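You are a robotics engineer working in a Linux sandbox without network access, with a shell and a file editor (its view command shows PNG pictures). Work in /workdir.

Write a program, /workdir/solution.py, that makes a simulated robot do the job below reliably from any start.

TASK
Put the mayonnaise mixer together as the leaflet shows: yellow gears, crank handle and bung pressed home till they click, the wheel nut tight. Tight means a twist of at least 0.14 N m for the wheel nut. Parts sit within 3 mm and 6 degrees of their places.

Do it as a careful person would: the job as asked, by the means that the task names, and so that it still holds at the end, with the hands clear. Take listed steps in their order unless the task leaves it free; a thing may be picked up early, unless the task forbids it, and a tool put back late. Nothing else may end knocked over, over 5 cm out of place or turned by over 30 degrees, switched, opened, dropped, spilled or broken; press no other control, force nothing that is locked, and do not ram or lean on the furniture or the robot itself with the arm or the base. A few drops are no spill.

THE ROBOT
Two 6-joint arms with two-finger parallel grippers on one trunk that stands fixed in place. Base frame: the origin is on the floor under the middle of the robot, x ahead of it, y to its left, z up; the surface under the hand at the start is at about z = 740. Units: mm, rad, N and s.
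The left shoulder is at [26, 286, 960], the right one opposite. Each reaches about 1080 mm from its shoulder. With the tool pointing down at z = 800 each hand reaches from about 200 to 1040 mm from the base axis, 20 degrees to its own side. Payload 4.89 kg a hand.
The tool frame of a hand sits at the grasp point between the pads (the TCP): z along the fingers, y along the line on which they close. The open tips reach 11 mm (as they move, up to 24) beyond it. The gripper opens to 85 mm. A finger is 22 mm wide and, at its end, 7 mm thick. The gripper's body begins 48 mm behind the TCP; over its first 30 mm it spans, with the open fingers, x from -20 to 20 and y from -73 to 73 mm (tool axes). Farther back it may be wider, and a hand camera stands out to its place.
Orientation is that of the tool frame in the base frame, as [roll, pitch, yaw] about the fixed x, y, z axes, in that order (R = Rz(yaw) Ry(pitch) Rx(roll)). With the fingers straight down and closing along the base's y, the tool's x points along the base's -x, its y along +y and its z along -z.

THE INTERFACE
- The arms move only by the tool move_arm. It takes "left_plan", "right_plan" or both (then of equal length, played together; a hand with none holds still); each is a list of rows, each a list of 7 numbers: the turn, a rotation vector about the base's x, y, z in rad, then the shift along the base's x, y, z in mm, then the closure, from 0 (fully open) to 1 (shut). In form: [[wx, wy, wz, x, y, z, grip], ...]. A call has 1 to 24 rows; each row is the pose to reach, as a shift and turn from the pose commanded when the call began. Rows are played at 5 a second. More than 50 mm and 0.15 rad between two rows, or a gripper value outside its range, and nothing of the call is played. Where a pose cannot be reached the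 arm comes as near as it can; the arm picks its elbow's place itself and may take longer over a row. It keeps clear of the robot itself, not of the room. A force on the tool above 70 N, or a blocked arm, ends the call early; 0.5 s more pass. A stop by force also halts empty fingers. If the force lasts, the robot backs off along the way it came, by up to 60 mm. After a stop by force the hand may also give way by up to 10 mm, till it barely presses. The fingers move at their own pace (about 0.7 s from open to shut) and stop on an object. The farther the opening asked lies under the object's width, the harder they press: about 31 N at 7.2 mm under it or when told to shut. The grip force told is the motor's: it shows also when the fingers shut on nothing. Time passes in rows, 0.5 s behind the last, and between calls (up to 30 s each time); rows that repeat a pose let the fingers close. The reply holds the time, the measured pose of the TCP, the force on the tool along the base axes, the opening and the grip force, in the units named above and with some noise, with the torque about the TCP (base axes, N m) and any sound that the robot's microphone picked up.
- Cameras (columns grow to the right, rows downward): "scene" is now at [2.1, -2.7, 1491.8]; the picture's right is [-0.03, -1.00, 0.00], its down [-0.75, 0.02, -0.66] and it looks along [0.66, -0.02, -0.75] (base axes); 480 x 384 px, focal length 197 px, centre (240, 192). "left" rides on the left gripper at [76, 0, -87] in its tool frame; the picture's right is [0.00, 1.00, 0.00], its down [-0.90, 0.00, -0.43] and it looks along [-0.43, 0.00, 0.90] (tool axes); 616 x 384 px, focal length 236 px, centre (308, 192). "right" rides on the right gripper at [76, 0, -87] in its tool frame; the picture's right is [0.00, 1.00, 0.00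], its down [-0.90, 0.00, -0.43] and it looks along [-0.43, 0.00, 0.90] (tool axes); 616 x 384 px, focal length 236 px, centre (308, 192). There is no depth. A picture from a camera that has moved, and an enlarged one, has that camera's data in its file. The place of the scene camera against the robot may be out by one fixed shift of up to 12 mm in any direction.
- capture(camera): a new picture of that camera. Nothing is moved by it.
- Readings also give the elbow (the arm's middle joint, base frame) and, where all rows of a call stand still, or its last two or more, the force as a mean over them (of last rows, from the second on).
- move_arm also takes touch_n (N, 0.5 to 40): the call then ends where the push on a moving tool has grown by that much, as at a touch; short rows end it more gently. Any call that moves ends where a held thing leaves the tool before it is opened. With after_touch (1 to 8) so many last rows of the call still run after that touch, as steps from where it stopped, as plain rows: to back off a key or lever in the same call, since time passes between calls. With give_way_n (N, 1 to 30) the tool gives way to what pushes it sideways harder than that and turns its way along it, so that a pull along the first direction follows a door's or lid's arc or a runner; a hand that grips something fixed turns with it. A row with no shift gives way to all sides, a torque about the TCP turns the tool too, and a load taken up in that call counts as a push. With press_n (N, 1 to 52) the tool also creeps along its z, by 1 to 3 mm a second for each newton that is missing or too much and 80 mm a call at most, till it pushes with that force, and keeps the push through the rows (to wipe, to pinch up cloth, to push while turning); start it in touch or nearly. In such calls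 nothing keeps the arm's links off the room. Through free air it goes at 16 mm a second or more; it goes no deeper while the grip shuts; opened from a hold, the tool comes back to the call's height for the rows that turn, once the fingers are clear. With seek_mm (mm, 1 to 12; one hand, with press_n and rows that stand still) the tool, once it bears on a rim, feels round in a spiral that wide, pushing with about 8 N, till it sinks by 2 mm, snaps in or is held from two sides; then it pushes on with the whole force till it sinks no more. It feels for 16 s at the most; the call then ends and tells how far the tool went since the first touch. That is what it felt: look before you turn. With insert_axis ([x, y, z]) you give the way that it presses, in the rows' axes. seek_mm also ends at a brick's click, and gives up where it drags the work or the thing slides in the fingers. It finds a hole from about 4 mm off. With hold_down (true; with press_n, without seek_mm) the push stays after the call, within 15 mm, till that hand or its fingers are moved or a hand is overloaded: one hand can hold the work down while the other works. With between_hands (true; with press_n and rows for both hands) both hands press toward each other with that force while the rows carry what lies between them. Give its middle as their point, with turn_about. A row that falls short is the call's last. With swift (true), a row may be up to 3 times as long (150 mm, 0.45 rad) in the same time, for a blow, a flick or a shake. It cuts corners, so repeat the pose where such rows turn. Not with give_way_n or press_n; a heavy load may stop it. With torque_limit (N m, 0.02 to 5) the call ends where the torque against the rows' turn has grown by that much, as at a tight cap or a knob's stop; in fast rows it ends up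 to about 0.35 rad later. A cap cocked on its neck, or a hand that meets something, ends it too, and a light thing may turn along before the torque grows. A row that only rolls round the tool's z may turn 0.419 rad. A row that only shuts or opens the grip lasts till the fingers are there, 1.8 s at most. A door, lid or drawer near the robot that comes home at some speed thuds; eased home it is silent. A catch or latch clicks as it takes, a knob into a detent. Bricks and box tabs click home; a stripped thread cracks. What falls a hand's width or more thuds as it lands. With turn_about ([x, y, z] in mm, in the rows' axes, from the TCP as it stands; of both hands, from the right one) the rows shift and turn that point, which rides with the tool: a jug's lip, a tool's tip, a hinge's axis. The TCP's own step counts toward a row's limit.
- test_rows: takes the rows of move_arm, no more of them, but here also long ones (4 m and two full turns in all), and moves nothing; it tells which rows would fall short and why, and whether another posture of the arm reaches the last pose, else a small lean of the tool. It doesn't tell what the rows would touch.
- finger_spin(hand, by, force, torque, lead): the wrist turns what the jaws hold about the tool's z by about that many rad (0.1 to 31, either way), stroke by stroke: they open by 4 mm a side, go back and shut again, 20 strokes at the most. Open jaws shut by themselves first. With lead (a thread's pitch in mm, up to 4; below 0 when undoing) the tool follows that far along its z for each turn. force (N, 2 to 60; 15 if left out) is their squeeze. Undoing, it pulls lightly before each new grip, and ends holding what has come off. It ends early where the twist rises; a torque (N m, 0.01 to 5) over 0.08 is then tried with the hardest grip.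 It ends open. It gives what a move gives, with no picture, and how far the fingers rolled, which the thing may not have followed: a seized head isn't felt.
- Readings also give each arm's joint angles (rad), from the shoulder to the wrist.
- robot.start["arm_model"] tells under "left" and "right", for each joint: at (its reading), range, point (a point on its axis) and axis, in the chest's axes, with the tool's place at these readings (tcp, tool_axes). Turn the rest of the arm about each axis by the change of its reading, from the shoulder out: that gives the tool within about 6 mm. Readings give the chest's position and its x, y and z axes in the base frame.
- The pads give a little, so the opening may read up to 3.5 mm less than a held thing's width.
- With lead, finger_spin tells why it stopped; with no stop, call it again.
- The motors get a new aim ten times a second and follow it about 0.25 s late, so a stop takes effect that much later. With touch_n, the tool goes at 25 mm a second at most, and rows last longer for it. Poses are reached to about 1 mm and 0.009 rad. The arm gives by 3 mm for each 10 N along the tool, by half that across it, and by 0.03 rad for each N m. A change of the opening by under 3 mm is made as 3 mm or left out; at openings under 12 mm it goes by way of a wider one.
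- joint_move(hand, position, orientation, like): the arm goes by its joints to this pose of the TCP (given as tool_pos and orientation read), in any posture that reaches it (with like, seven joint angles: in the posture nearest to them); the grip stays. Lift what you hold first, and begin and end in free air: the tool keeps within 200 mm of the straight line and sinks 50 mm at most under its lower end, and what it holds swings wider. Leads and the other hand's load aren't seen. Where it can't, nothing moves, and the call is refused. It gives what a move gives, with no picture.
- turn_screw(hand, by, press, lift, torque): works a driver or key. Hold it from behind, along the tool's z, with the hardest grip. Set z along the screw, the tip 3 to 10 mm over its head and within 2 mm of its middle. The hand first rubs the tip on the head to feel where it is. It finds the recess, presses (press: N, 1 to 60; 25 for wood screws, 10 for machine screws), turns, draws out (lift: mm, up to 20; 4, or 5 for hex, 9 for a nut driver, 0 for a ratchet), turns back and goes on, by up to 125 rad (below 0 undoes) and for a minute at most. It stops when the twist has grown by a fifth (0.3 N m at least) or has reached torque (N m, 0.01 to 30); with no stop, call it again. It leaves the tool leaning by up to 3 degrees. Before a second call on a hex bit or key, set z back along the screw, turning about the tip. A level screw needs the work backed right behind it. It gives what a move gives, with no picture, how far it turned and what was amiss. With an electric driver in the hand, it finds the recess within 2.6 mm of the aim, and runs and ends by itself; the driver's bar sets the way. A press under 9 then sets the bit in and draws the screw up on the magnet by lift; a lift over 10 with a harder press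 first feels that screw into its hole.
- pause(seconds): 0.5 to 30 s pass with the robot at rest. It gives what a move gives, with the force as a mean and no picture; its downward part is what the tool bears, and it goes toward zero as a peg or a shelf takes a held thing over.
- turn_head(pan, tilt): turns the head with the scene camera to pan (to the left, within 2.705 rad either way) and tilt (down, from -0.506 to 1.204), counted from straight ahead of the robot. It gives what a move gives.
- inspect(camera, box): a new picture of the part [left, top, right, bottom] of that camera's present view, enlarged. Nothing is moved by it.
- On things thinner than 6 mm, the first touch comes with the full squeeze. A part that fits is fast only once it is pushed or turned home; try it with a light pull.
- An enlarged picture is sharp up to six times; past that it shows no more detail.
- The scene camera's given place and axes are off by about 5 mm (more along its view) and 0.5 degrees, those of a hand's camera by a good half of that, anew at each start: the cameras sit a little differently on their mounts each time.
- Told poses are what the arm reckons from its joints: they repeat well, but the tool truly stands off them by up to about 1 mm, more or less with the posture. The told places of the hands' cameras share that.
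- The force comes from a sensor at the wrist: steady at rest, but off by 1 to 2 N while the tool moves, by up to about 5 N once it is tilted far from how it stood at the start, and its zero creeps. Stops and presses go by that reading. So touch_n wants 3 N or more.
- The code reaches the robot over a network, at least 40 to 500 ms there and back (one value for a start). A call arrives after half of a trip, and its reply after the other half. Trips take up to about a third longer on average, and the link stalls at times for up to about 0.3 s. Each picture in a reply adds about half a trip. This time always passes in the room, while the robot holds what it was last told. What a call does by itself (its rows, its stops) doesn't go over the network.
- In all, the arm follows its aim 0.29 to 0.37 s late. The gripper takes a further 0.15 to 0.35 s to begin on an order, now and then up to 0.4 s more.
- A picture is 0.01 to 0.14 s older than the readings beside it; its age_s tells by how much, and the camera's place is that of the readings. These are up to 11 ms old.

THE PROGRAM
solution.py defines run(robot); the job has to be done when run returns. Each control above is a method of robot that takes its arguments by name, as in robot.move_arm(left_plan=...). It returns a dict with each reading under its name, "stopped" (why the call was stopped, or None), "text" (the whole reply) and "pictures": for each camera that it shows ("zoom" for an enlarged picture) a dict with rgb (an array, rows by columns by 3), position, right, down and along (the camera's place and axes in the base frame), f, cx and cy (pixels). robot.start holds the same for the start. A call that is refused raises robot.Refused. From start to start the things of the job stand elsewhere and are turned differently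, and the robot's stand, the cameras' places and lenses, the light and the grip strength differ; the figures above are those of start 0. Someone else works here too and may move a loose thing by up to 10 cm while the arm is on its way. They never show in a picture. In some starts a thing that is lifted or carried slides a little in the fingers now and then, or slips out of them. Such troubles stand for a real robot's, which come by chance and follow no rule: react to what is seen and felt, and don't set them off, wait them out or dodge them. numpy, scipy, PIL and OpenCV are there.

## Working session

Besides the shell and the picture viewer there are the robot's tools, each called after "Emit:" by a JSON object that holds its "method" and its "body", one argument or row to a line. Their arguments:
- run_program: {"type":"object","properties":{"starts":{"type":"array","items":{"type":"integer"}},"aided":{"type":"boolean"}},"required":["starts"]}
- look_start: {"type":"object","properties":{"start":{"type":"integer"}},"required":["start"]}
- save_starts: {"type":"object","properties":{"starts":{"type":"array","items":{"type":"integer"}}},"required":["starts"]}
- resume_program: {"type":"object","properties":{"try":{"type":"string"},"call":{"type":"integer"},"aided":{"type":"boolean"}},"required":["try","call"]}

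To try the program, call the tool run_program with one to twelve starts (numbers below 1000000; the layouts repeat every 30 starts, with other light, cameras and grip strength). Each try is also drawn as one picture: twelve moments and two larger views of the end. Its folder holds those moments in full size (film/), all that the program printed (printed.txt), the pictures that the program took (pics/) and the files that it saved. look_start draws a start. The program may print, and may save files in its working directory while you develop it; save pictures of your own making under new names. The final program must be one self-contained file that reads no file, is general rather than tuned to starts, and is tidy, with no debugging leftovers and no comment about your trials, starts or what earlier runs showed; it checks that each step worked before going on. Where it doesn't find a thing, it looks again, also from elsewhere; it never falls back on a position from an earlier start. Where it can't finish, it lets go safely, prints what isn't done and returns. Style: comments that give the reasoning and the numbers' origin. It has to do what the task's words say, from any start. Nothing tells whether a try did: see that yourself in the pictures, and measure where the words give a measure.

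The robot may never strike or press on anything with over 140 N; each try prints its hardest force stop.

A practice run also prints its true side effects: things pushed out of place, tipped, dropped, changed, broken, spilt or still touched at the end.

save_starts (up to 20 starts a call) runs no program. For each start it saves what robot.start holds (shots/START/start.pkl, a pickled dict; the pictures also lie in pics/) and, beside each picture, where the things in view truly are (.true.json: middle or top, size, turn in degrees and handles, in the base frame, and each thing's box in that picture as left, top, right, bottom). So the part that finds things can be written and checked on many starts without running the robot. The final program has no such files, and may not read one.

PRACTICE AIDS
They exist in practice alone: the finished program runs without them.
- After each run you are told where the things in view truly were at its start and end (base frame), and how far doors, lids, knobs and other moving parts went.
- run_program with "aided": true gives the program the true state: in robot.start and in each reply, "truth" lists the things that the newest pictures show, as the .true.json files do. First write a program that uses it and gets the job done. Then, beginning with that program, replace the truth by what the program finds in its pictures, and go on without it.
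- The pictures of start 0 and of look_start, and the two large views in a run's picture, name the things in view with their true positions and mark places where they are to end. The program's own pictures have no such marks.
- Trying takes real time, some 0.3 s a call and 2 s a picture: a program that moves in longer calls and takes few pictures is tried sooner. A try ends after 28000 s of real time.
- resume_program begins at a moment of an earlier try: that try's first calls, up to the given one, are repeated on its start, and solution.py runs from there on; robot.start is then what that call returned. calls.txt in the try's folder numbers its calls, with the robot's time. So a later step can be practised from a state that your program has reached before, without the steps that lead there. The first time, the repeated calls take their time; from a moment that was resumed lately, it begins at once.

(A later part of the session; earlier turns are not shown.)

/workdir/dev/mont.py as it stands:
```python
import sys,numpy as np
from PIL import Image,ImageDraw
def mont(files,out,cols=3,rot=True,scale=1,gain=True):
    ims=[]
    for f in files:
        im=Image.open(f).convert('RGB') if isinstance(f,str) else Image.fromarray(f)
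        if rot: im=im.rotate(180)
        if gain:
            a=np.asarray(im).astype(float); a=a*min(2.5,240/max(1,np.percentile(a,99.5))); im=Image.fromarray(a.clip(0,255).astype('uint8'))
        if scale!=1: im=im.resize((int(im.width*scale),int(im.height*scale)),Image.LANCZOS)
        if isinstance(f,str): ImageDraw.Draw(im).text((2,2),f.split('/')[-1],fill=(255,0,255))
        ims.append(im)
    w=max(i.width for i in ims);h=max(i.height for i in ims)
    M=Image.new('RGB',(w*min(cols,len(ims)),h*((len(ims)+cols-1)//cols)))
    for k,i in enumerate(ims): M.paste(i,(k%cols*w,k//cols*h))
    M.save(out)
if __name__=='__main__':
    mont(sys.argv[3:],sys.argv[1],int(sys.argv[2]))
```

View /workdir/tmp/m.png

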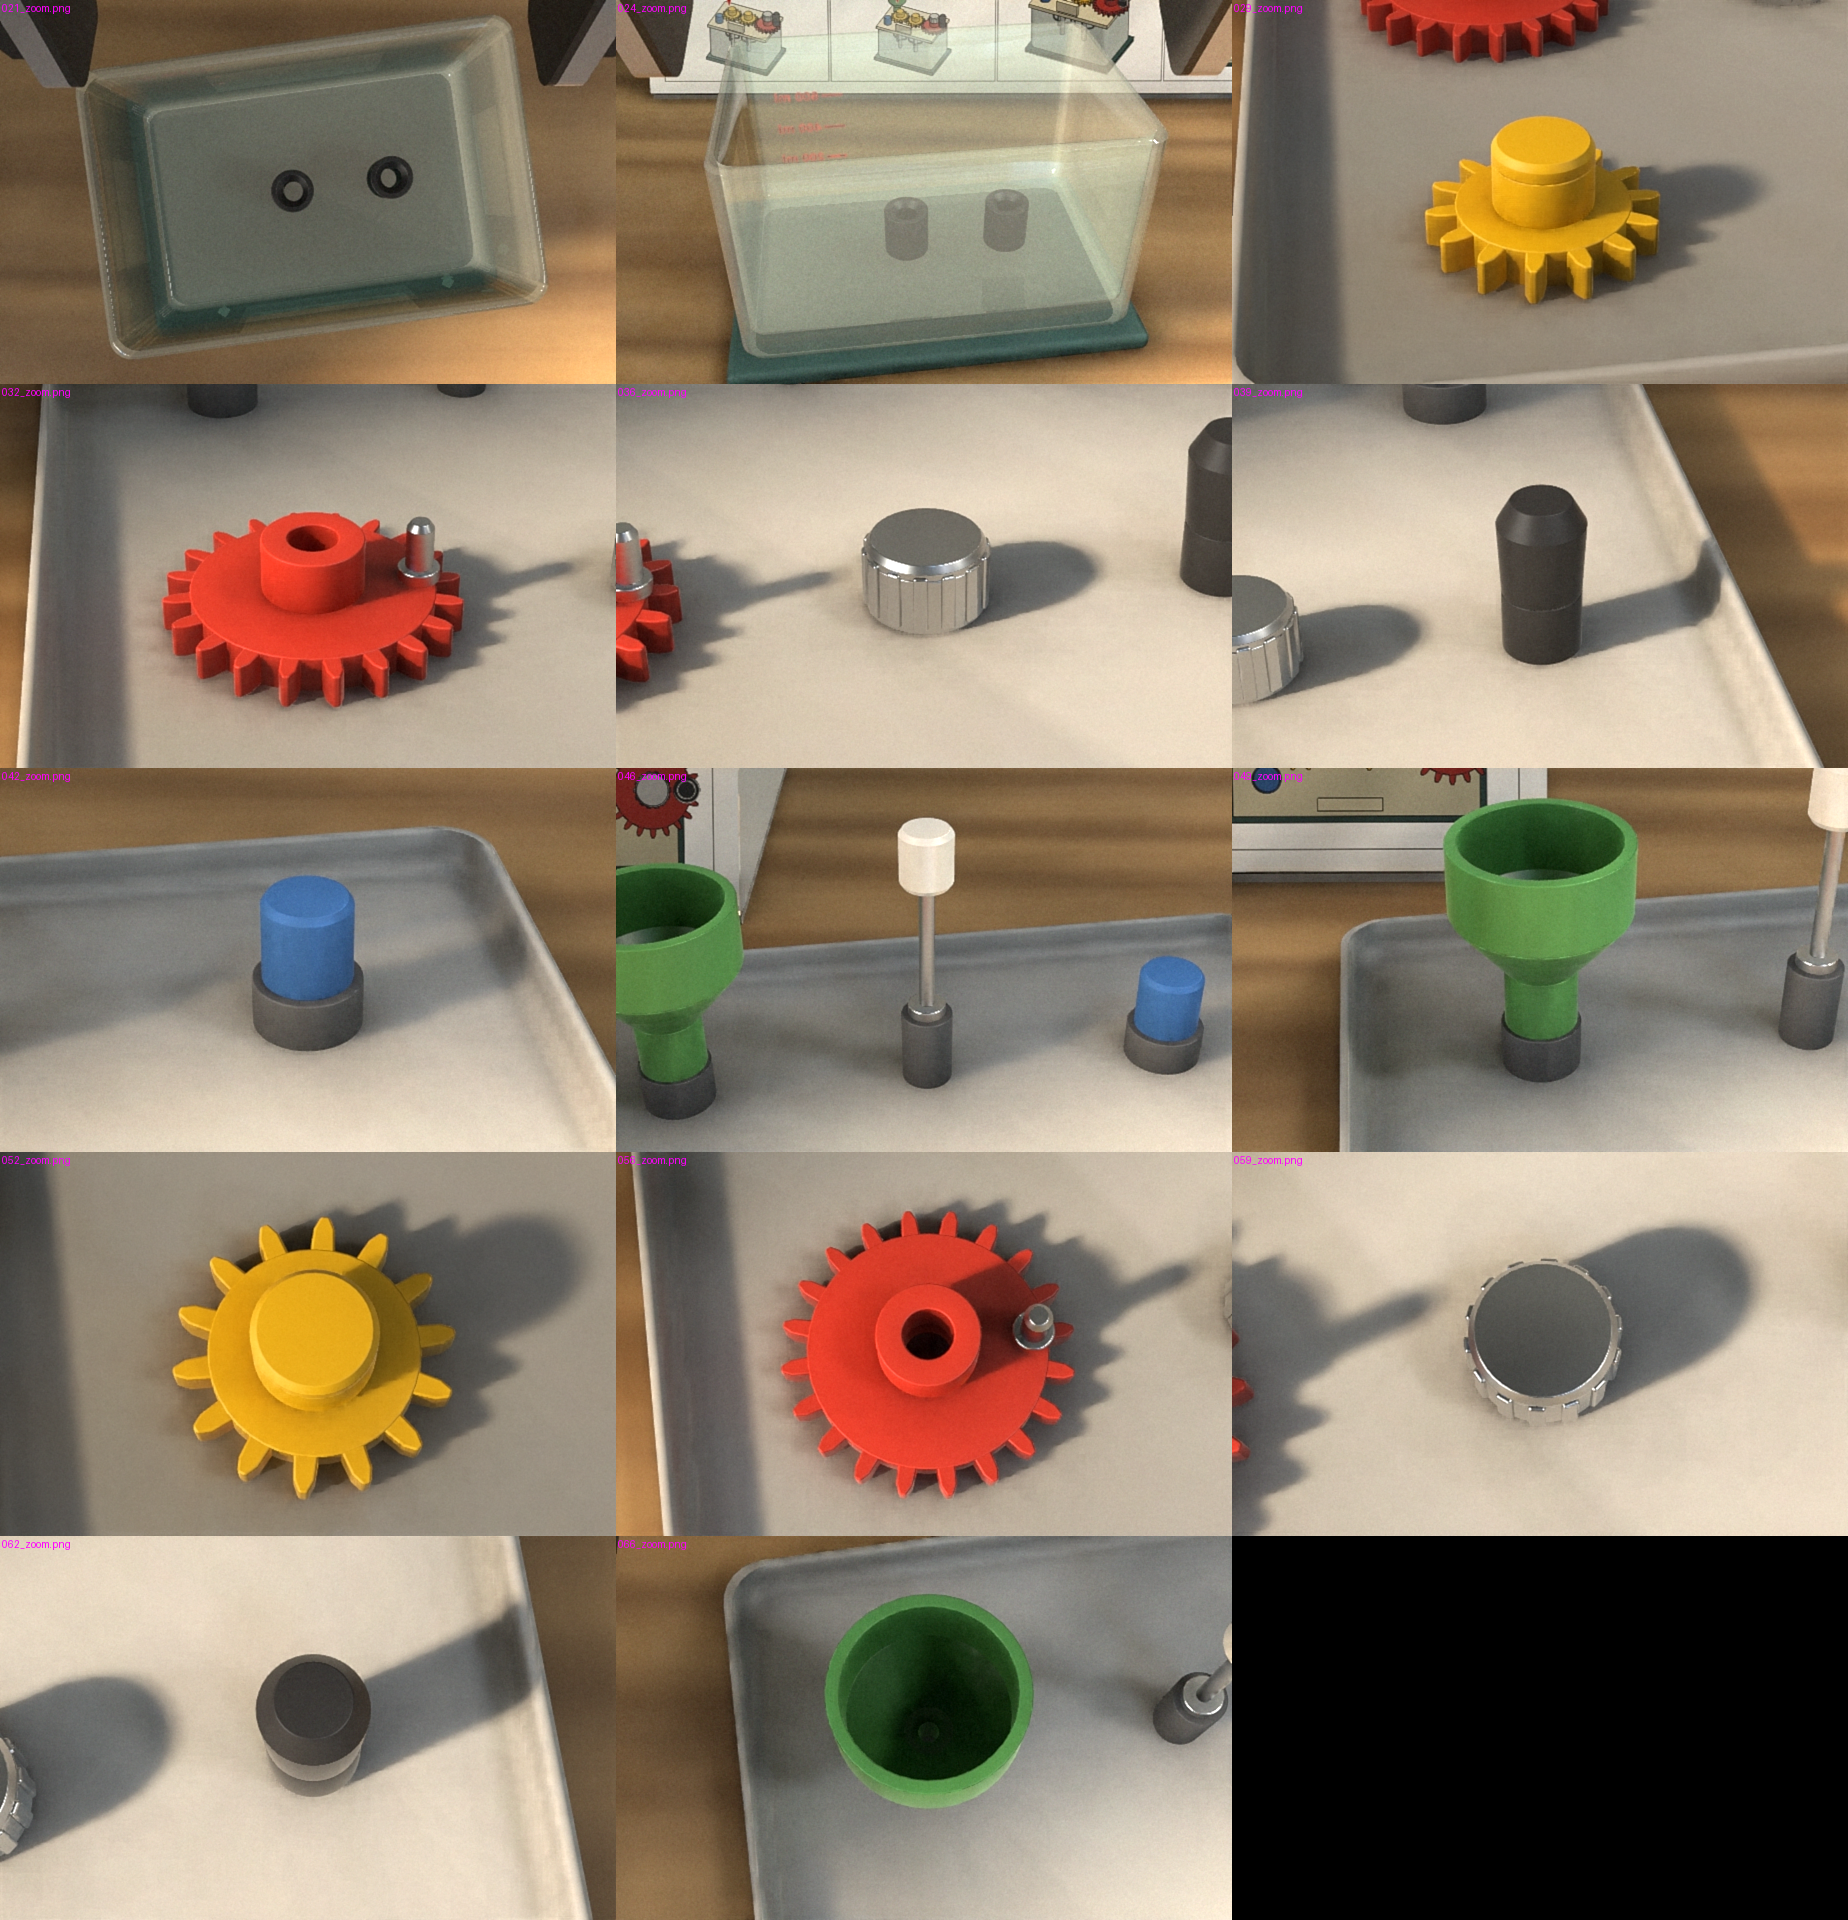

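View /workdir/tmp/m2.png

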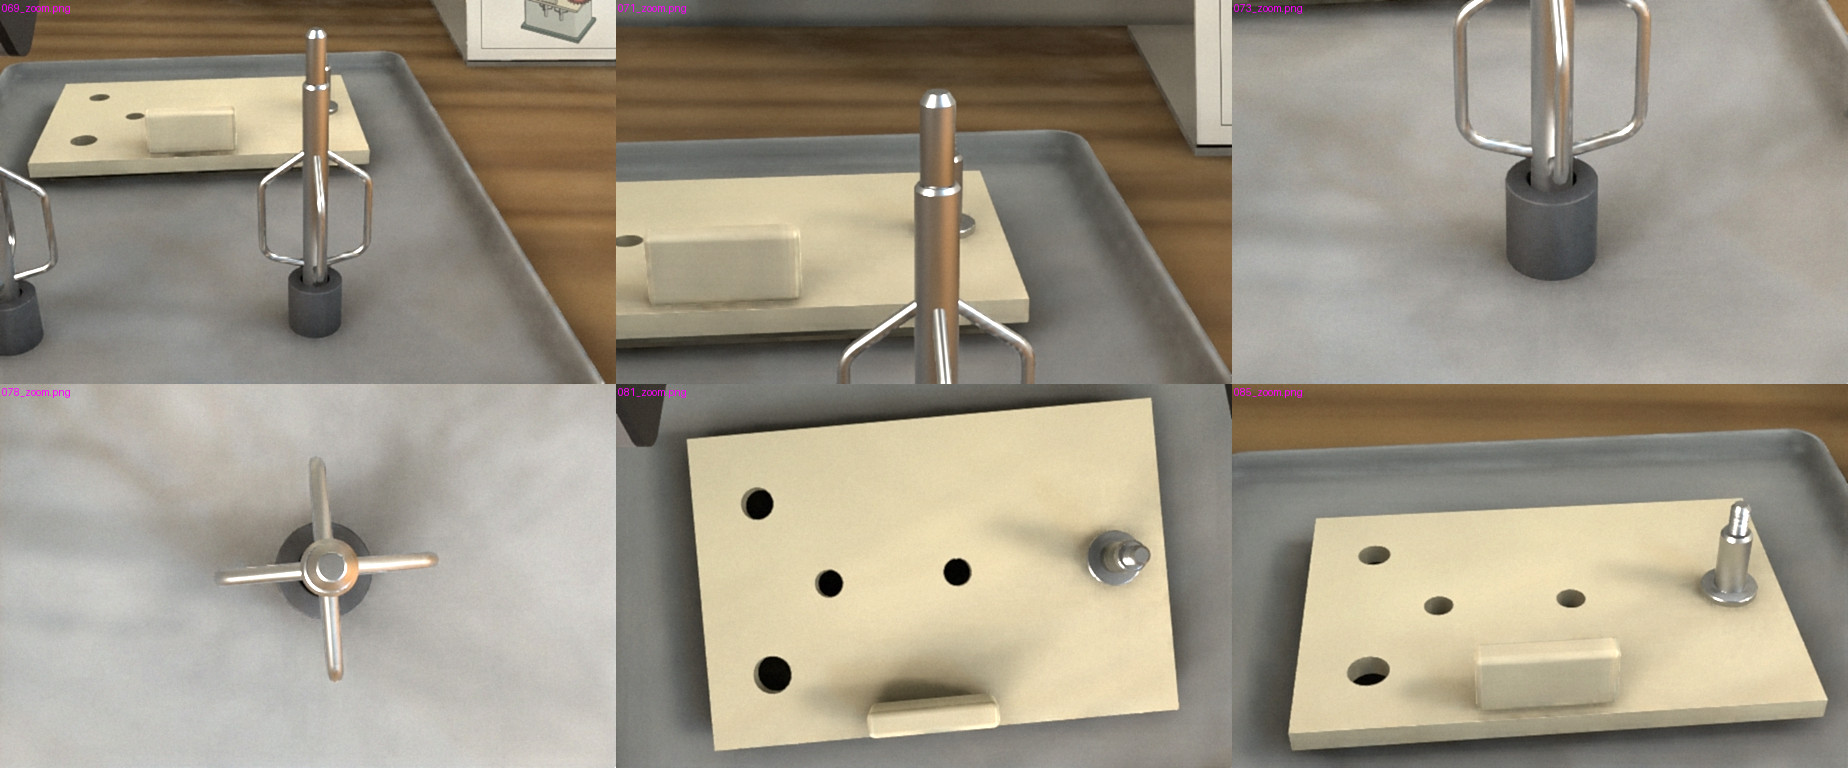

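```bash
cd /workdir; cat > dev/meas.py <<'E'
import pickle,numpy as np,json
def load(n):
    if n.endswith('.pkl'): return pickle.load(open(n,'rb'))
    from PIL import Image
    d=json.load(open(n+'.json')); d['rgb']=np.asarray(Image.open(n+'.png').convert('RGB')); return d
def ray(p,u,v,rot=True):
    H,W=p['rgb'].shape[:2]
    if rot: u,v=W-u,H-v
    return np.array(p['position']),np.array(p['along'])+np.array(p['right'])*(u-p['cx'])/p['f']+np.array(p['down'])*(v-p['cy'])/p['f']
def atz(p,u,v,z):
    o,d=ray(p,u,v); return o+d*(z-o[2])/d[2]
def onaxis(p,u,v,c):
    # point in the vertical plane through c that faces the camera: (lateral, z)
    o,d=ray(p,u,v); n=np.array([c[0]-o[0],c[1]-o[1],0]);n/=np.linalg.norm(n)
    q=o+d*((np.array([c[0],c[1],0])-o)@n)/(d@n)
    return np.round([(q[:2]-c[:2])@np.array([-n[1],n[0]]),q[2]],1)
def tri(*obs):
    A=np.zeros((3,3));b=np.zeros(3)
    for p,u,v in obs:
        o,d=ray(p,u,v);d=d/np.linalg.norm(d);M=np.eye(3)-np.outer(d,d);A+=M;b+=M@o
    return np.linalg.solve(A,b)
E
cat > tmp/a.py <<'E'
import sys;sys.path.insert(0,'dev')
from meas import *
np.set_printoptions(precision=1,suppress=True)
D='runs/003_start0/'
L=lambda n:load(D+n+'.pkl')
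def loc(q,c,yaw):
    a=np.radians(yaw);d=q[:2]-c[:2];return np.array([d[0]*np.cos(a)+d[1]*np.sin(a),-d[0]*np.sin(a)+d[1]*np.cos(a),q[2]])
t,s=L('jar_top'),L('jar_side');print({k:v for k,v in t.items() if k!='rgb'},t['rgb'].shape)
c=np.array([685,-4.])
print('sock',loc(tri((t,292.5,190.5),(s,906.5-616,207)),c,97),loc(tri((t,390,177),(s,1006-616,199)),c,97))
print('sock dia',np.linalg.norm(atz(t,271,190,765)-atz(t,314,190,765)),np.linalg.norm(atz(t,283,190,748)-atz(t,303,190,748)))
for u,v in((77,88),(95,69),(497,16),(513,30),(547,285),(530,305),(130,358),(110,345)):print('rim',loc(atz(t,u,v,833),c,97))
t,s=L('lid_top'),L('lid_side');c=np.array([719,318.])
for n,a,b in(('c1',(687,438),(1315,519)),('c2',(1151,398),(1743,498)),('c3',(1179,710),(1827,701)),('c4',(714,750),(1289,733)),('drip',(757,503.5),(1374,554.5)),('h1',(829,583),(1438.5,605.5)),('h2',(957.5,571.5),(1571,598)),('bung',(772.5,674.5),(1368,671)),('posttop',(1135,554),(1739,505)),('postbase',(1116,558),(1729,586)),('tabL',(868,722),(1476,648)),('tabR',(999,710),(1619,641))):
    print(n,loc(tri((t,a[0]-616,a[1]-384),(s,b[0]-1232,b[1]-384)),c,-85))
z=759
for n,a,b,v in(('drip',741,774,503),('h1',815,843,583),('bung',754,792,674),('flange',1088,1145,558)):print(n,np.linalg.norm(atz(t,a-616,v-384,z)-atz(t,b-616,v-384,z)))
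print('tab thick',np.linalg.norm(atz(t,930-616,699-384,778)-atz(t,933-616,732-384,778)))
print('lid edge',onaxis(s,1291-1232,750-384,atz(s,1289-1232,733-384,759)),onaxis(s,1289-1232,733-384,atz(s,1289-1232,733-384,759)))
pc=tri((t,1135-616,554-384),(s,1739-1232,505-384))
for u,v in((1739,501),(1728,512),(1750,512),(1727,534),(1747,534),(1719,536),(1751,536),(1714,586),(1743,586),(1700,586),(1757,588),(1700,593)):print('post',onaxis(s,u-1232,v-384,pc))
s=L('beater_side');t=L('beater_top');c=tri((t,331,567-384),(s,316,31));print('beater',c)
for u,v in((316,31),(307,38),(326,38),(303,88),(329,88),(303,152),(258,187),(373,187),(258,248),(371,248),(300,263),(289,280),(342,280),(290,324)):print('beater',u,v,onaxis(s,u,v,c))
def prof(n,c,ox,oy,pts):
    s=L(n)
    print(n,[tuple(map(float,onaxis(s,u-ox,v-oy,np.array(c)))) for u,v in pts])
def top(n,a,b,o1,o2):
    c=tri((L(n+'_top'),a[0]-o1[0],a[1]-o1[1]),(L(n+'_side'),b[0]-o2[0],b[1]-o2[1]));print(n,c);return c
c=top('small_gear',(314,1331),(1543,136),(0,1152),(1232,0));prof('small_gear_side',c,1232,0,[(1496,136),(1491,146),(1595,146),(1493,205),(1455,205),(1632,205),(1425,210),(1428,234)])
c=top('crank_wheel',(928,1335),(313,538),(616,1152),(0,384));prof('crank_wheel_side',c,0,384,[(260,538),(365,538),(286,538),(339,538),(262,587),(190,590),(163,603),(165,625),(420,521),(406,528),(435,528),(397,567),(440,567)])
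print('pin',tri((L('crank_wheel_top'),1039-616,1317-1152),(L('crank_wheel_side'),420,521-384))-c)
c=top('wheel_nut',(1543,1329),(926,537),(1232,1152),(616,384));prof('wheel_nut_side',c,616,384,[(868,537),(984,537),(861,552),(990,552),(864,600)])
c=top('crank_handle',(313,1699),(1541,502),(0,1536),(1232,384));prof('crank_handle_side',c,1232,384,[(1509,502),(1573,502),(1496,523),(1587,523),(1501,590),(1582,590),(1503,643)])
prof('lid_bung_side',[763+.5,-394],0,768,[(266,896),(348,896),(260,905),(354,905),(252,977),(363,977),(254,1020)])
prof('dripper_needle_side',[753+.5,-324],616,768,[(904,829),(898,836),(955,836),(899,880),(918,900),(936,900),(908,1010),(946,1010),(901,1017),(952,1017),(903,1072)])
c=top('oil_dripper',(929,1693),(1540,840),(616,1536),(1232,768));prof('oil_dripper_side',c,1232,768,[(1444,840),(1637,840),(1456,840),(1447,910),(1503,970),(1579,970),(1505,1020),(1502,1022),(1504,1058)])
E
python3 tmp/a.py
```

```text
{'position': array([ 682.8,   -4.4, 1046.2]), 'right': array([ 0.,  1., -0.]), 'down': array([ 1., -0.,  0.]), 'along': array([ 0., -0., -1.]), 'f': 663.0, 'cx': 306.6, 'cy': 193.4, 'age_s': 0.031} (384, 616, 3)
sock [  5.9  -0.7 777.4] [-34.2  -1.2 777.6]
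sock dia 18.236518663413705 8.994909124426167
rim [ 69.5 -41.4 833. ]
rim [ 63.  -46.8 833. ]
rim [-67.6 -47.7 833. ]
rim [-72.2 -42.6 833. ]
rim [-72.7  40.2 833. ]
rim [-66.4  45.9 833. ]
rim [ 63.1  46.8 833. ]
rim [ 69.   41.9 833. ]
c1 [-73.1  51.6 757.1]
c2 [ 79.5  50.9 758.1]
c3 [ 79.5 -51.3 757.7]
c4 [-72.7 -50.9 757.5]
drip [-51.8  28.1 758. ]
h1 [-30.7   0.1 757.7]
h2 [ 11.5   0.2 757.9]
bung [-51.7 -28.  757.6]
posttop [ 61.4   0.4 790.9]
postbase [ 62.8  -0.  759.7]
tabL [-20.1 -42.7 777.8]
tabR [ 19.4 -42.7 777.4]
drip 10.725033956092593
h1 9.099416463686445
bung 12.34485664680751
flange 18.53574028859478
tab thick 9.972975520147148
lid edge [  0.4 752.3] [  0. 759.]
post [ -0.2 792.5]
post [  2.6 788. ]
post [ -3.9 789. ]
post [  1.9 779.8]
post [ -4.1 780.8]
post [  4.3 778.6]
post [ -5.4 780.2]
post [  3.7 758.6]
post [ -5.4 760.4]
post [  8.1 757.8]
post [ -9.8 760.4]
post [  7.8 754.9]
beater [563.6 260.9 846.2]
beater 316 31 [  0.2 846.2]
beater 307 38 [  2.7 844.2]
beater 326 38 [ -2.7 844.2]
beater 303 88 [  3.9 829. ]
beater 329 88 [ -3.8 829. ]
beater 303 152 [  4.  808.2]
beater 258 187 [ 18.2 796. ]
beater 373 187 [-18.  796.2]
beater 258 248 [ 18.8 773.6]
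beater 371 248 [-18.1 773.9]
beater 300 263 [  5.1 768. ]
beater 289 280 [  8.8 761.3]
beater 342 280 [ -8.9 761.4]
beater 290 324 [  8.6 743.2]
small_gear [ 530.3 -296.2  767.5]
small_gear_side [(8.7, 767.4), (9.6, 765.3), (-9.6, 765.4), (9.5, 752.2), (16.7, 752.1), (-17.0, 752.3), (22.5, 750.9), (22.1, 745.4)]
crank_wheel [ 635.1 -281.5  764.1]
crank_wheel_side [(10.8, 764.1), (-10.6, 764.2), (5.5, 764.1), (-5.3, 764.2), (10.6, 752.1), (25.7, 751.3), (31.5, 748.0), (31.4, 742.3), (-21.5, 768.3), (-18.8, 766.6), (-24.6, 766.6), (-17.3, 757.2), (-26.2, 757.3)]
pin [  3.2 -21.9   2.2]
wheel_nut [ 646.5 -360.8  758.8]
wheel_nut_side [(11.1, 758.8), (-10.7, 758.8), (12.4, 755.4), (-11.9, 755.5), (12.1, 744.5)]
crank_handle [ 655.2 -419.9  775.9]
crank_handle_side [(6.1, 775.8), (-5.7, 775.9), (8.5, 771.3), (-8.4, 771.4), (7.8, 756.4), (-7.7, 756.5), (7.6, 743.9)]
lid_bung_side [(7.2, 771.6), (-7.9, 771.7), (8.4, 769.7), (-9.1, 769.7), (10.2, 753.6), (-11.1, 753.7), (10.0, 743.5)]
dripper_needle_side [(4.6, 820.7), (6.1, 818.8), (-7.7, 818.8), (6.0, 806.6), (1.3, 800.9), (-3.3, 800.9), (4.1, 766.7), (-6.2, 766.7), (6.0, 764.4), (-7.9, 764.4), (5.6, 745.2)]
oil_dripper [ 742.5 -256.1  805.9]
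oil_dripper_side [(21.3, 805.8), (-21.2, 805.9), (18.7, 805.8), (21.4, 787.9), (8.8, 771.5), (-9.1, 771.6), (8.6, 756.9), (9.3, 756.3), (9.0, 745.3)]
```

```bash
cd /workdir; cat > dev/lib.py <<'E'
import numpy as np, pickle, time
from scipy.spatial.transform import Rotation as Rot
np.set_printoptions(precision=2,suppress=True,linewidth=150)
def Rz(a): return Rot.from_euler('z',a).as_matrix()
def Ry(a): return Rot.from_euler('y',a).as_matrix()
DOWN=np.diag([-1.,1,-1])
def down(yaw,pitch=0): return Rz(yaw)@Ry(-pitch)@DOWN
def wrap(a,p=2*np.pi): return (a+p/2)%p-p/2
CAM=np.array([76.,0,-87]); ALONG=np.array([-.43,0,.903])
def G(w): return float(np.clip(1-w/85,0,1))
class B:
    def __init__(s,robot):
        s.r=robot; s.last=robot.start; s.g={}
        for h in('left','right'): s.g[h]=G(s.last[h+'_width']) if s.last[h+'_grip_force']<3 else 1.
    def pose(s,h):
        return np.array(s.last[h+'_tool_pos']),Rot.from_euler('xyz',s.last[h+'_orientation']).as_matrix()
    def show(s,h,tag=''):
        l=s.last
        extra=[x for x in l['text'].split('\n') if not x.startswith(('left','right','chest','head','time'))]
        print(tag,'t',l['time_s'],l[h+'_tool_pos'],l[h+'_orientation'],'F',l[h+'_wrist_force'],'T',l[h+'_wrist_torque'],'w',l[h+'_width'],l[h+'_grip_force'],extra)
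    def rows(s,h,rows,**kw):
        s.last=s.r.move_arm(**{h+'_plan':[[float(v) for v in r] for r in rows]},**kw); s.g[h]=rows[-1][6]
        if s.last['stopped']: print('STOP',s.last['stopped'])
        return s.last
    def go(s,h,p,R=None,g=None,step=45,hold=0,**kw):
        p0,R0=s.pose(h)
        if R is None:R=R0
        if g is None:g=s.g[h]
        w=Rot.from_matrix(R@R0.T).as_rotvec(); d=np.array(p,float)-p0
        n=int(max(1,np.ceil(np.linalg.norm(d)/step),np.ceil(np.linalg.norm(w)/.14)))
        if n+hold>24:
            s.go(h,p0+d/2,Rot.from_rotvec(w/2).as_matrix()@R0,g,step,**kw); return s.go(h,p,R,g,step,hold,**kw)
        rows=[[*(w*k/n),*(d*k/n),g] for k in range(1,n+1)]
        return s.rows(h,rows+[rows[-1]]*hold,**kw)
    def exact(s,h,p,R,g=None,v=False):
        s.go(h,p,R,g,hold=1)
        for i in range(3):
            p0,R0=s.pose(h); e=p0-p; w=Rot.from_matrix(R0@R.T).as_rotvec()
            if v: print('  err',e,w*1000)
            if np.linalg.norm(e)<.25 and np.linalg.norm(w)<.002: break
            s.go(h,p,R,hold=1)
    def rel(s,h,d,step=45,hold=0,g=None,**kw):
        d=np.array(d,float); n=int(max(1,np.ceil(np.linalg.norm(d)/step)));g=s.g[h] if g is None else g
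        rows=[[0,0,0,*(d*k/n),g] for k in range(1,n+1)]
        return s.rows(h,rows+[rows[-1]]*hold,**kw)
    def grip(s,h,g): return s.rows(h,[[0,0,0,0,0,0,g]])
    def view(s,h,t,R,dist):
        c=np.array(t)-R@ALONG*dist
        return s.go(h,c-R@CAM,R)
    def zoom(s,h,t,mm,name=None):
        p,R=s.pose(h)
        if h=='scene': pass
        d=R.T@(np.array(t)-p)-CAM; z=d@ALONG
        u=308+236.5*d[1]/z; v=192+236.5*(d@np.array([-.903,0,-.43]))/z
        hh=max(mm*236.5/z/2,32); hw=hh*616/384
        box=[int(max(0,u-hw)),int(max(0,v-hh)),int(min(616,u+hw)),int(min(384,v+hh))]
        r=s.r.inspect(camera=h,box=box); s.last=r if h+'_tool_pos' in r else s.last
        if name: pickle.dump(r['pictures']['zoom'],open(name+'.pkl','wb'))
        return r
    def truth(s,cam='scene'):
        r=s.r.capture(camera=cam); T={}
        for t in r['truth']: T.setdefault(t['name'],[]).append(t)
        return T
def brief(T,*names):
    for n in names:
        for t in T.get(n,[]): print('   TRUTH',n,t['centre'],t['yaw'],t['tilt'],t['foot_top_z'])
E
cat dev/lib.py > solution.py; cat >> solution.py <<'E'
def run(robot):
    b=B(robot); h='left'
    T=b.truth()
    J=T['mixer jar'][0]; jy=np.radians(J['yaw'])
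    def jar(x,y,z): return np.array([*J['centre'][:2],0])+Rz(jy)@[x,y,z]
    for k,sx in enumerate((-34,8)):
        p=np.array(T['mixer beater'][k]['centre'])
        b.go(h,[p[0],p[1],920],down(0),G(30)); b.show(h,'above')
        b.exact(h,[p[0],p[1],836],down(0),v=True); b.show(h,'at')
        b.zoom(h,[p[0],p[1],820],80)
        b.grip(h,1); b.show(h,'grip')
        b.rel(h,[0,0,30],step=10); b.rel(h,[0,0,110]); b.show(h,'lift')
        b.zoom(h,b.pose(h)[0]-[0,0,40],110)
        y=wrap(jy-np.pi/2+np.pi/2,np.pi)
        b.go(h,jar(sx,0,976),down(y)); 
        b.exact(h,jar(sx,0,872),down(y),v=True)
        b.zoom(h,jar(sx,0,770),60)
        b.rel(h,[0,0,-40],step=3,touch_n=4); b.show(h,'down')
        b.last=robot.pause(seconds=.5); b.show(h,'pause')
        b.grip(h,G(25)); b.show(h,'open')
        b.rel(h,[0,0,60]); 
        brief(b.truth(h),'mixer beater','mixer jar')
        b.zoom(h,jar(-13,0,830),100)
        b.rel(h,[0,0,60])
    b.go(h,jar(-13,0,950)+[-30,0,0],down(0),0)
    b.zoom(h,jar(-13,0,830),120)
E
```

```text
(no output)
```

Emit:
{"method": "run_program", "body": {
  "starts": [0],
  "aided": true
}}

```text
start 0: the program ran to its end; ended at 58 s after 46 calls; force stops 0; side effects: none; picture: runs/004_start0/film.png
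truly, at the start (base frame, mm): mixer jar middle [685.0, -4.0, 786.0], turned 97.0 degrees; mixer beater middle [554.0, 364.0, 795.0], turned -85.0 degrees; mixer beater middle [563.0, 264.0, 795.0], turned -85.0 degrees; mixer lid middle [719.0, 318.0, 768.0], turned -85.0 degrees; crank wheel middle [636.0, -280.0, 755.0], turned -82.0 degrees; oil dripper middle [743.0, -255.0, 775.0], turned -82.0 degrees; dripper needle middle [753.0, -324.0, 784.0], turned -82.0 degrees; small gear middle [532.0, -295.0, 755.0], turned -82.0 degrees; small gear middle [546.0, -394.0, 755.0], turned -82.0 degrees; wheel nut middle [647.0, -360.0, 751.0], turned -82.0 degrees; crank handle middle [655.0, -419.0, 760.0], turned -82.0 degrees; lid bung middle [763.0, -394.0, 758.0], turned -82.0 degrees; whisk tray middle [659.0, 313.0, 751.0], turned -85.0 degrees; gear tray middle [649.0, -339.0, 753.0], turned -82.0 degrees; mixer leaflet middle [937.0, -47.0, 873.0], turned -90.0 degrees
truly, at the end (base frame, mm): mixer jar middle [685.0, -4.0, 786.0], turned 97.0 degrees; mixer beater middle [690.0, -38.0, 807.0], turned -168.0 degrees; mixer beater middle [684.0, 4.0, 807.0], turned -168.0 degrees; mixer lid middle [719.0, 318.0, 768.0], turned -85.0 degrees; crank wheel middle [636.0, -280.0, 755.0], turned -82.0 degrees; oil dripper middle [743.0, -255.0, 775.0], turned -82.0 degrees; dripper needle middle [753.0, -324.0, 784.0], turned -82.0 degrees; small gear middle [532.0, -295.0, 755.0], turned -82.0 degrees; small gear middle [546.0, -394.0, 755.0], turned -82.0 degrees; wheel nut middle [647.0, -360.0, 751.0], turned -82.0 degrees; crank handle middle [655.0, -419.0, 760.0], turned -82.0 degrees; lid bung middle [763.0, -394.0, 758.0], turned -82.0 degrees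; mixer leaflet middle [937.0, -47.0, 873.0], turned -90.0 degrees; gear tray middle [649.0, -339.0, 753.0], turned -82.0 degrees; whisk tray middle [659.0, 313.0, 751.0], turned -85.0 degrees
3.32  2.03]
  err [0.46 0.15 0.8 ] [-5.9   6.92  2.01]
  err [ 0.36  0.05 -0.4 ] [ 4.41 -3.07  2.02]
STOP stopped in row 11 (left hand): the force on the tool changed by as much as was asked; the commanded pose now lies on the row's line, as far along as the tool got
down t 19.7 [689.1, -37.8, 848.0] [3.136, -0.003, 1.686] F [0.6, -0.3, 1.4] T [0.05, -0.02, 0.0] w 8.0 31.1 ["stopped in row 11 (left hand): the force on the tool changed by as much as was asked; the commanded pose now lies on the row's line, as far along as the tool got"]
pause t 20.8 [688.6, -37.7, 848.1] [3.133, -0.002, 1.686] F [2.5, -0.1, 0.1] T [0.01, -0.12, 0.01] w 8.0 30.9 []
open t 22.2 [688.7, -37.7, 848.0] [-3.14, 0.005, 1.686] F [0.2, 0.4, 0.3] T [-0.05, 0.04, 0.01] w 24.4 0.0 []
   TRUTH mixer beater [690.0, -38.0, 807.0] -168.0 0 [756.0, 859.0]
   TRUTH mixer beater [563.0, 264.0, 795.0] -85.0 0 [744.0, 847.0]
   TRUTH mixer jar [685.0, -4.0, 786.0] 97.0 0 [740.0, 833.0]
above t 28.0 [563.5, 263.2, 920.4] [3.141, 0.0, -3.138] F [0.3, 0.0, 0.4] T [0.0, 0.04, -0.01] w 30.4 0.0 []
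  err [-0.7  0.4 -0.3] [3.59 0.   1.59]
  err [ 0.6  0.6 -0.2] [-5.59  0.02 -6.59]
  err [-0.5 -0.5 -0.4] [3.59 0.   1.59]
at t 33.0 [563.4, 263.5, 836.7] [3.138, 0.0, -3.14] F [0.1, 0.3, 0.2] T [-0.05, 0.0, 0.0] w 30.4 0.0 []
grip t 34.8 [563.4, 263.5, 836.7] [3.138, 0.0, -3.14] F [0.1, 0.6, 0.3] T [-0.07, 0.01, 0.0] w 8.0 30.8 []
lift t 37.6 [563.1, 263.5, 976.5] [3.138, 0.0, -3.14] F [0.3, -0.2, -0.9] T [0.02, 0.04, 0.0] w 8.0 30.8 []
  err [ 0.07  0.26 -0.1 ] [-3.77 -2.07  2.03]
  err [0.17 0.26 0.2 ] [-3.77 -2.07  2.03]
  err [-0.83 -0.14  0.  ] [ 5.39 -2.98 -6.98]
STOP stopped in row 11 (left hand): the force on the tool changed by as much as was asked; the commanded pose now lies on the row's line, as far along as the tool got
down t 49.1 [685.1, 3.6, 848.8] [-3.136, 0.003, 1.695] F [0.6, -0.3, 1.3] T [0.01, -0.03, 0.01] w 8.0 30.4 ["stopped in row 11 (left hand): the force on the tool changed by as much as was asked; the commanded pose now lies on the row's line, as far along as the tool got"]
pause t 50.3 [685.1, 3.6, 848.8] [-3.134, 0.003, 1.694] F [0.5, 0.1, 0.7] T [-0.01, 0.0, 0.0] w 8.0 31.2 []
open t 51.7 [685.1, 3.6, 848.8] [-3.134, 0.003, 1.694] F [0.0, -0.2, 0.7] T [0.01, 0.01, 0.0] w 24.4 0.2 []
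   TRUTH mixer beater [690.0, -38.0, 807.0] -168.0 0 [756.0, 859.0]
   TRUTH mixer beater [684.0, 4.0, 807.0] -168.0 0 [756.0, 859.0]
   TRUTH mixer jar [685.0, -4.0, 786.0] 97.0 0 [740.0, 833.0]
```

```bash
cd /workdir; head -20 runs/004_start0/printed.txt | cut -c1-200; ls runs/004_start0/pics/*zoom.png | sed -n '1,4p;8,9p' | xargs python3 dev/mont.py tmp/m.png 3
```

```text
above t 2.2 [553.6, 364.2, 920.0] [-3.138, 0.002, 3.141] F [0.4, -0.1, 0.1] T [0.01, 0.04, 0.0] w 30.4 0.0 []
  err [-0.1  0.1  0.1] [0.59 0.   0.59]
at t 3.6 [553.9, 364.1, 836.1] [3.141, 0.0, -3.141] F [0.0, 0.1, 0.1] T [0.0, 0.01, 0.01] w 30.4 0.0 []
grip t 5.4 [553.9, 364.1, 836.2] [3.141, 0.002, -3.141] F [-0.1, 0.5, 0.2] T [-0.06, -0.02, 0.01] w 8.0 31.1 []
lift t 8.2 [554.2, 364.1, 976.9] [3.141, 0.002, -3.141] F [-0.3, 0.5, -1.0] T [-0.07, -0.03, -0.01] w 8.0 30.5 []
  err [-0.54  0.25 -0.8 ] [ 2.43 -3.32  2.03]
  err [0.46 0.15 0.8 ] [-5.9   6.92  2.01]
  err [ 0.36  0.05 -0.4 ] [ 4.41 -3.07  2.02]
STOP stopped in row 11 (left hand): the force on the tool changed by as much as was asked; the commanded pose now lies on the row's line, as far along as the tool got
down t 19.7 [689.1, -37.8, 848.0] [3.136, -0.003, 1.686] F [0.6, -0.3, 1.4] T [0.05, -0.02, 0.0] w 8.0 31.1 ["stopped in row 11 (left hand): the force on the tool changed by as much as was asked; the 
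pause t 20.8 [688.6, -37.7, 848.1] [3.133, -0.002, 1.686] F [2.5, -0.1, 0.1] T [0.01, -0.12, 0.01] w 8.0 30.9 []
open t 22.2 [688.7, -37.7, 848.0] [-3.14, 0.005, 1.686] F [0.2, 0.4, 0.3] T [-0.05, 0.04, 0.01] w 24.4 0.0 []
   TRUTH mixer beater [690.0, -38.0, 807.0] -168.0 0 [756.0, 859.0]
   TRUTH mixer beater [563.0, 264.0, 795.0] -85.0 0 [744.0, 847.0]
   TRUTH mixer jar [685.0, -4.0, 786.0] 97.0 0 [740.0, 833.0]
above t 28.0 [563.5, 263.2, 920.4] [3.141, 0.0, -3.138] F [0.3, 0.0, 0.4] T [0.0, 0.04, -0.01] w 30.4 0.0 []
  err [-0.7  0.4 -0.3] [3.59 0.   1.59]
  err [ 0.6  0.6 -0.2] [-5.59  0.02 -6.59]
  err [-0.5 -0.5 -0.4] [3.59 0.   1.59]
at t 33.0 [563.4, 263.5, 836.7] [3.138, 0.0, -3.14] F [0.1, 0.3, 0.2] T [-0.05, 0.0, 0.0] w 30.4 0.0 []
```

View /workdir/tmp/m.png

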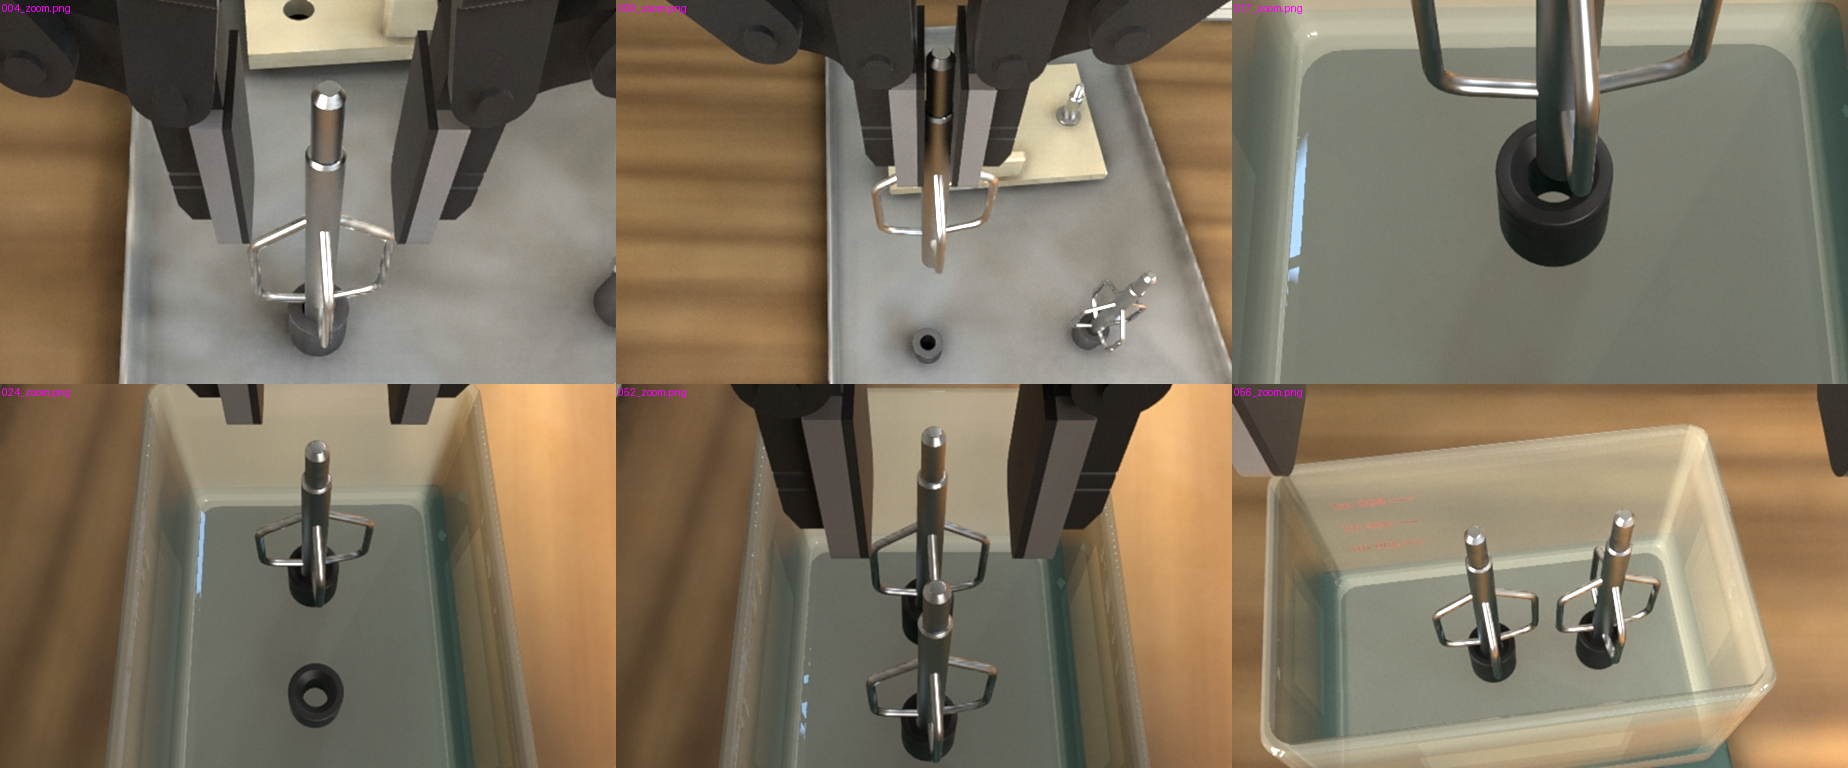

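```bash
cd /workdir; cat dev/lib.py > solution.py; cat >> solution.py <<'E'
def run(robot):
    b=B(robot); h='left'
    b.go(h,[600,300,1000],down(0),0)
    T=b.truth()
    J=T['mixer jar'][0]; jy=np.radians(J['yaw'])
    def jar(x,y,z): return np.array([*J['centre'][:2],0])+Rz(jy)@[x,y,z]
    Ld=T['mixer lid'][0]; ly=np.radians(Ld['yaw'])
    def lid(x,y,z): return np.array([*Ld['centre'][:2],0])+Rz(ly)@[x,y,z]
    d=wrap(jy-ly); y0=wrap(ly,np.pi)
    if abs(y0+d)>2: y0-=np.sign(y0)*np.pi
    print(np.degrees([y0,d]))
    b.go(h,lid(-2,-44,880),down(y0),G(30))
    b.exact(h,lid(-2,-44,784),down(y0)); b.show(h,'at')
    b.zoom(h,lid(-2,-44,770),80)
    b.grip(h,1); b.show(h,'grip')
    b.rel(h,[0,0,30],step=10); b.rel(h,[0,0,110]); b.show(h,'lift')
    brief(b.truth(h),'mixer lid')
    b.go(h,jar(-2,-44,924),down(y0+d))
    b.exact(h,jar(-2,-44,902),down(y0+d),v=True)
    brief(b.truth(h),'mixer lid')
    b.rel(h,[0,0,-45],step=3,touch_n=5); b.show(h,'down')
    b.last=robot.pause(seconds=.5); b.show(h,'pause')
    brief(b.truth(h),'mixer lid')
    b.grip(h,G(25)); b.show(h,'open')
    b.rel(h,[0,0,80]); 
    brief(b.truth(h),'mixer lid','mixer beater','mixer jar')
    b.go(h,[560,350,1000],down(0),0)
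    h='right'
    def pick(p,ztip,w,yaw):
        b.go(h,[p[0],p[1],900],down(yaw),G(w+20))
        b.exact(h,[p[0],p[1],ztip+23.5],down(yaw)); 
        b.grip(h,1); b.show(h,'grip')
        b.zoom(h,b.pose(h)[0]-[0,0,25],60)
        b.rel(h,[0,0,30],step=10); b.go(h,[p[0],p[1],930]); b.show(h,'lift')
    for k,sx in enumerate((-34,8)):
        p=T['small gear'][k]['centre']
        pick(p,754,20,0)
        b.go(h,jar(sx,0,930),down(0))
        b.exact(h,jar(sx,0,859+10+23.5+4),down(0))
        b.zoom(h,jar(sx,0,855),80)
        b.rel(h,[0,0,-30],step=3,touch_n=5); b.show(h,'down')
        b.rel(h,[0,0,0],hold=10,press_n=25); b.show(h,'press')
        brief(b.truth(h),'small gear')
        b.grip(h,G(35)); b.rel(h,[0,0,60]); 
        brief(b.truth(h),'small gear','mixer beater')
        b.zoom(h,jar(sx,0,855),80)
E
```

```text
(no output)
```

Emit:
{"method": "resume_program", "body": {
  "try": "004_start0",
  "call": 46,
  "aided": true
}}

```text
start 0: the program ran to its end; ended at 150 s after 67 calls; force stops 0; side effects: none; picture: runs/005_start0/film.png
truly, at the start (base frame, mm): mixer jar middle [685.0, -4.0, 786.0], turned 97.0 degrees; mixer beater middle [554.0, 364.0, 795.0], turned -85.0 degrees; mixer beater middle [563.0, 264.0, 795.0], turned -85.0 degrees; mixer lid middle [719.0, 318.0, 768.0], turned -85.0 degrees; crank wheel middle [636.0, -280.0, 755.0], turned -82.0 degrees; oil dripper middle [743.0, -255.0, 775.0], turned -82.0 degrees; dripper needle middle [753.0, -324.0, 784.0], turned -82.0 degrees; small gear middle [532.0, -295.0, 755.0], turned -82.0 degrees; small gear middle [546.0, -394.0, 755.0], turned -82.0 degrees; wheel nut middle [647.0, -360.0, 751.0], turned -82.0 degrees; crank handle middle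 [655.0, -419.0, 760.0], turned -82.0 degrees; lid bung middle [763.0, -394.0, 758.0], turned -82.0 degrees; whisk tray middle [659.0, 313.0, 751.0], turned -85.0 degrees; gear tray middle [649.0, -339.0, 753.0], turned -82.0 degrees; mixer leaflet middle [937.0, -47.0, 873.0], turned -90.0 degrees
truly, at the end (base frame, mm): mixer jar middle [685.0, -4.0, 786.0], turned 97.0 degrees; mixer beater middle [690.0, -38.0, 807.0], turned -167.0 degrees; mixer beater middle [684.0, 4.0, 807.0], turned -167.0 degrees; mixer lid middle [686.0, -4.0, 850.0], turned 97.0 degrees; crank wheel middle [636.0, -280.0, 755.0], turned -82.0 degrees; oil dripper middle [743.0, -255.0, 775.0], turned -82.0 degrees; dripper needle middle [753.0, -324.0, 784.0], turned -82.0 degrees; small gear middle [690.0, -38.0, 855.0], turned -73.0 degrees; small gear middle [684.0, 4.0, 854.0], turned -81.0 degrees; lid bung middle [763.0, -394.0, 758.0], turned -82.0 degrees; mixer leaflet middle [937.0, -47.0, 873.0], turned -90.0 degrees; whisk tray middle [659.0, 313.0, 751.0], turned -85.0 degrees; gear tray middle [649.0, -339.0, 753.0], turned -82.0 degrees

   TRUTH mixer beater [684.0, 4.0, 807.0] -168.0 0 [756.0, 859.0]
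   TRUTH mixer jar [685.0, -4.0, 786.0] 97.0 0 [740.0, 833.0]
grip t 103.8 [532.6, -295.0, 778.5] [-3.14, 0.004, -3.142] F [0.3, 0.1, 0.6] T [-0.02, 0.06, 0.0] w 19.6 30.7 []
lift t 106.8 [531.1, -294.8, 929.8] [-3.141, -0.004, -3.142] F [0.0, 0.5, 0.1] T [-0.07, 0.01, -0.01] w 19.6 30.9 []
STOP stopped in row 4 (right hand): the force on the tool changed by as much as was asked; the commanded pose now lies on the row's line, as far along as the tool got
down t 115.5 [688.6, -37.2, 893.0] [-3.135, -0.007, -3.141] F [0.1, 0.2, 1.8] T [-0.05, 0.01, 0.02] w 19.6 30.4 ["stopped in row 4 (right hand): the force on the tool changed by as much as was asked; the commanded pose now lies on the row's line, as far along as the tool got"]
press t 118.5 [688.8, -36.9, 891.2] [-3.136, 0.0, 3.141] F [-4.3, -0.4, 24.4] T [-0.07, 0.04, 0.0] w 19.6 31.0 []
   TRUTH small gear [688.0, -37.0, 869.0] -81.0 5 [855.0, 883.0]
   TRUTH small gear [546.0, -394.0, 755.0] -82.0 0 [744.0, 766.0]
   TRUTH small gear [689.0, -38.0, 855.0] -78.0 0 [844.0, 866.0]
   TRUTH small gear [546.0, -394.0, 755.0] -82.0 0 [744.0, 766.0]
   TRUTH mixer beater [690.0, -38.0, 807.0] -167.0 0 [756.0, 859.0]
   TRUTH mixer beater [684.0, 4.0, 807.0] -168.0 0 [756.0, 859.0]
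grip t 131.5 [546.2, -394.5, 777.8] [-3.137, -0.005, -3.14] F [0.0, 0.1, 0.9] T [-0.01, 0.0, -0.01] w 19.6 31.2 []
lift t 134.5 [546.1, -394.1, 929.8] [-3.136, -0.007, -3.14] F [0.0, 0.1, -0.3] T [-0.01, 0.01, -0.02] w 19.6 30.8 []
STOP stopped in row 9 (right hand): the force on the tool changed by as much as was asked; the commanded pose now lies on the row's line, as far along as the tool got
down t 142.6 [684.2, 3.8, 877.5] [3.14, 0.0, 3.141] F [0.0, 0.0, 1.2] T [-0.04, 0.03, -0.01] w 19.6 31.3 ["stopped in row 9 (right hand): the force on the tool changed by as much as was asked; the commanded pose now lies on the row's line, as far along as the tool got"]
press t 145.6 [686.2, 4.2, 874.9] [3.138, 0.011, 3.141] F [0.2, -0.7, 24.5] T [-0.1, 0.05, -0.01] w 19.6 30.8 ['heard: snap']
   TRUTH small gear [689.0, -38.0, 855.0] -74.0 0 [844.0, 866.0]
   TRUTH small gear [686.0, 5.0, 854.0] -81.0 1 [842.0, 865.0]
   TRUTH small gear [690.0, -38.0, 855.0] -73.0 0 [844.0, 866.0]
   TRUTH small gear [684.0, 4.0, 854.0] -81.0 0 [843.0, 865.0]
   TRUTH mixer beater [690.0, -38.0, 807.0] -167.0 0 [756.0, 859.0]
   TRUTH mixer beater [684.0, 4.0, 807.0] -167.0 0 [756.0, 859.0]
```

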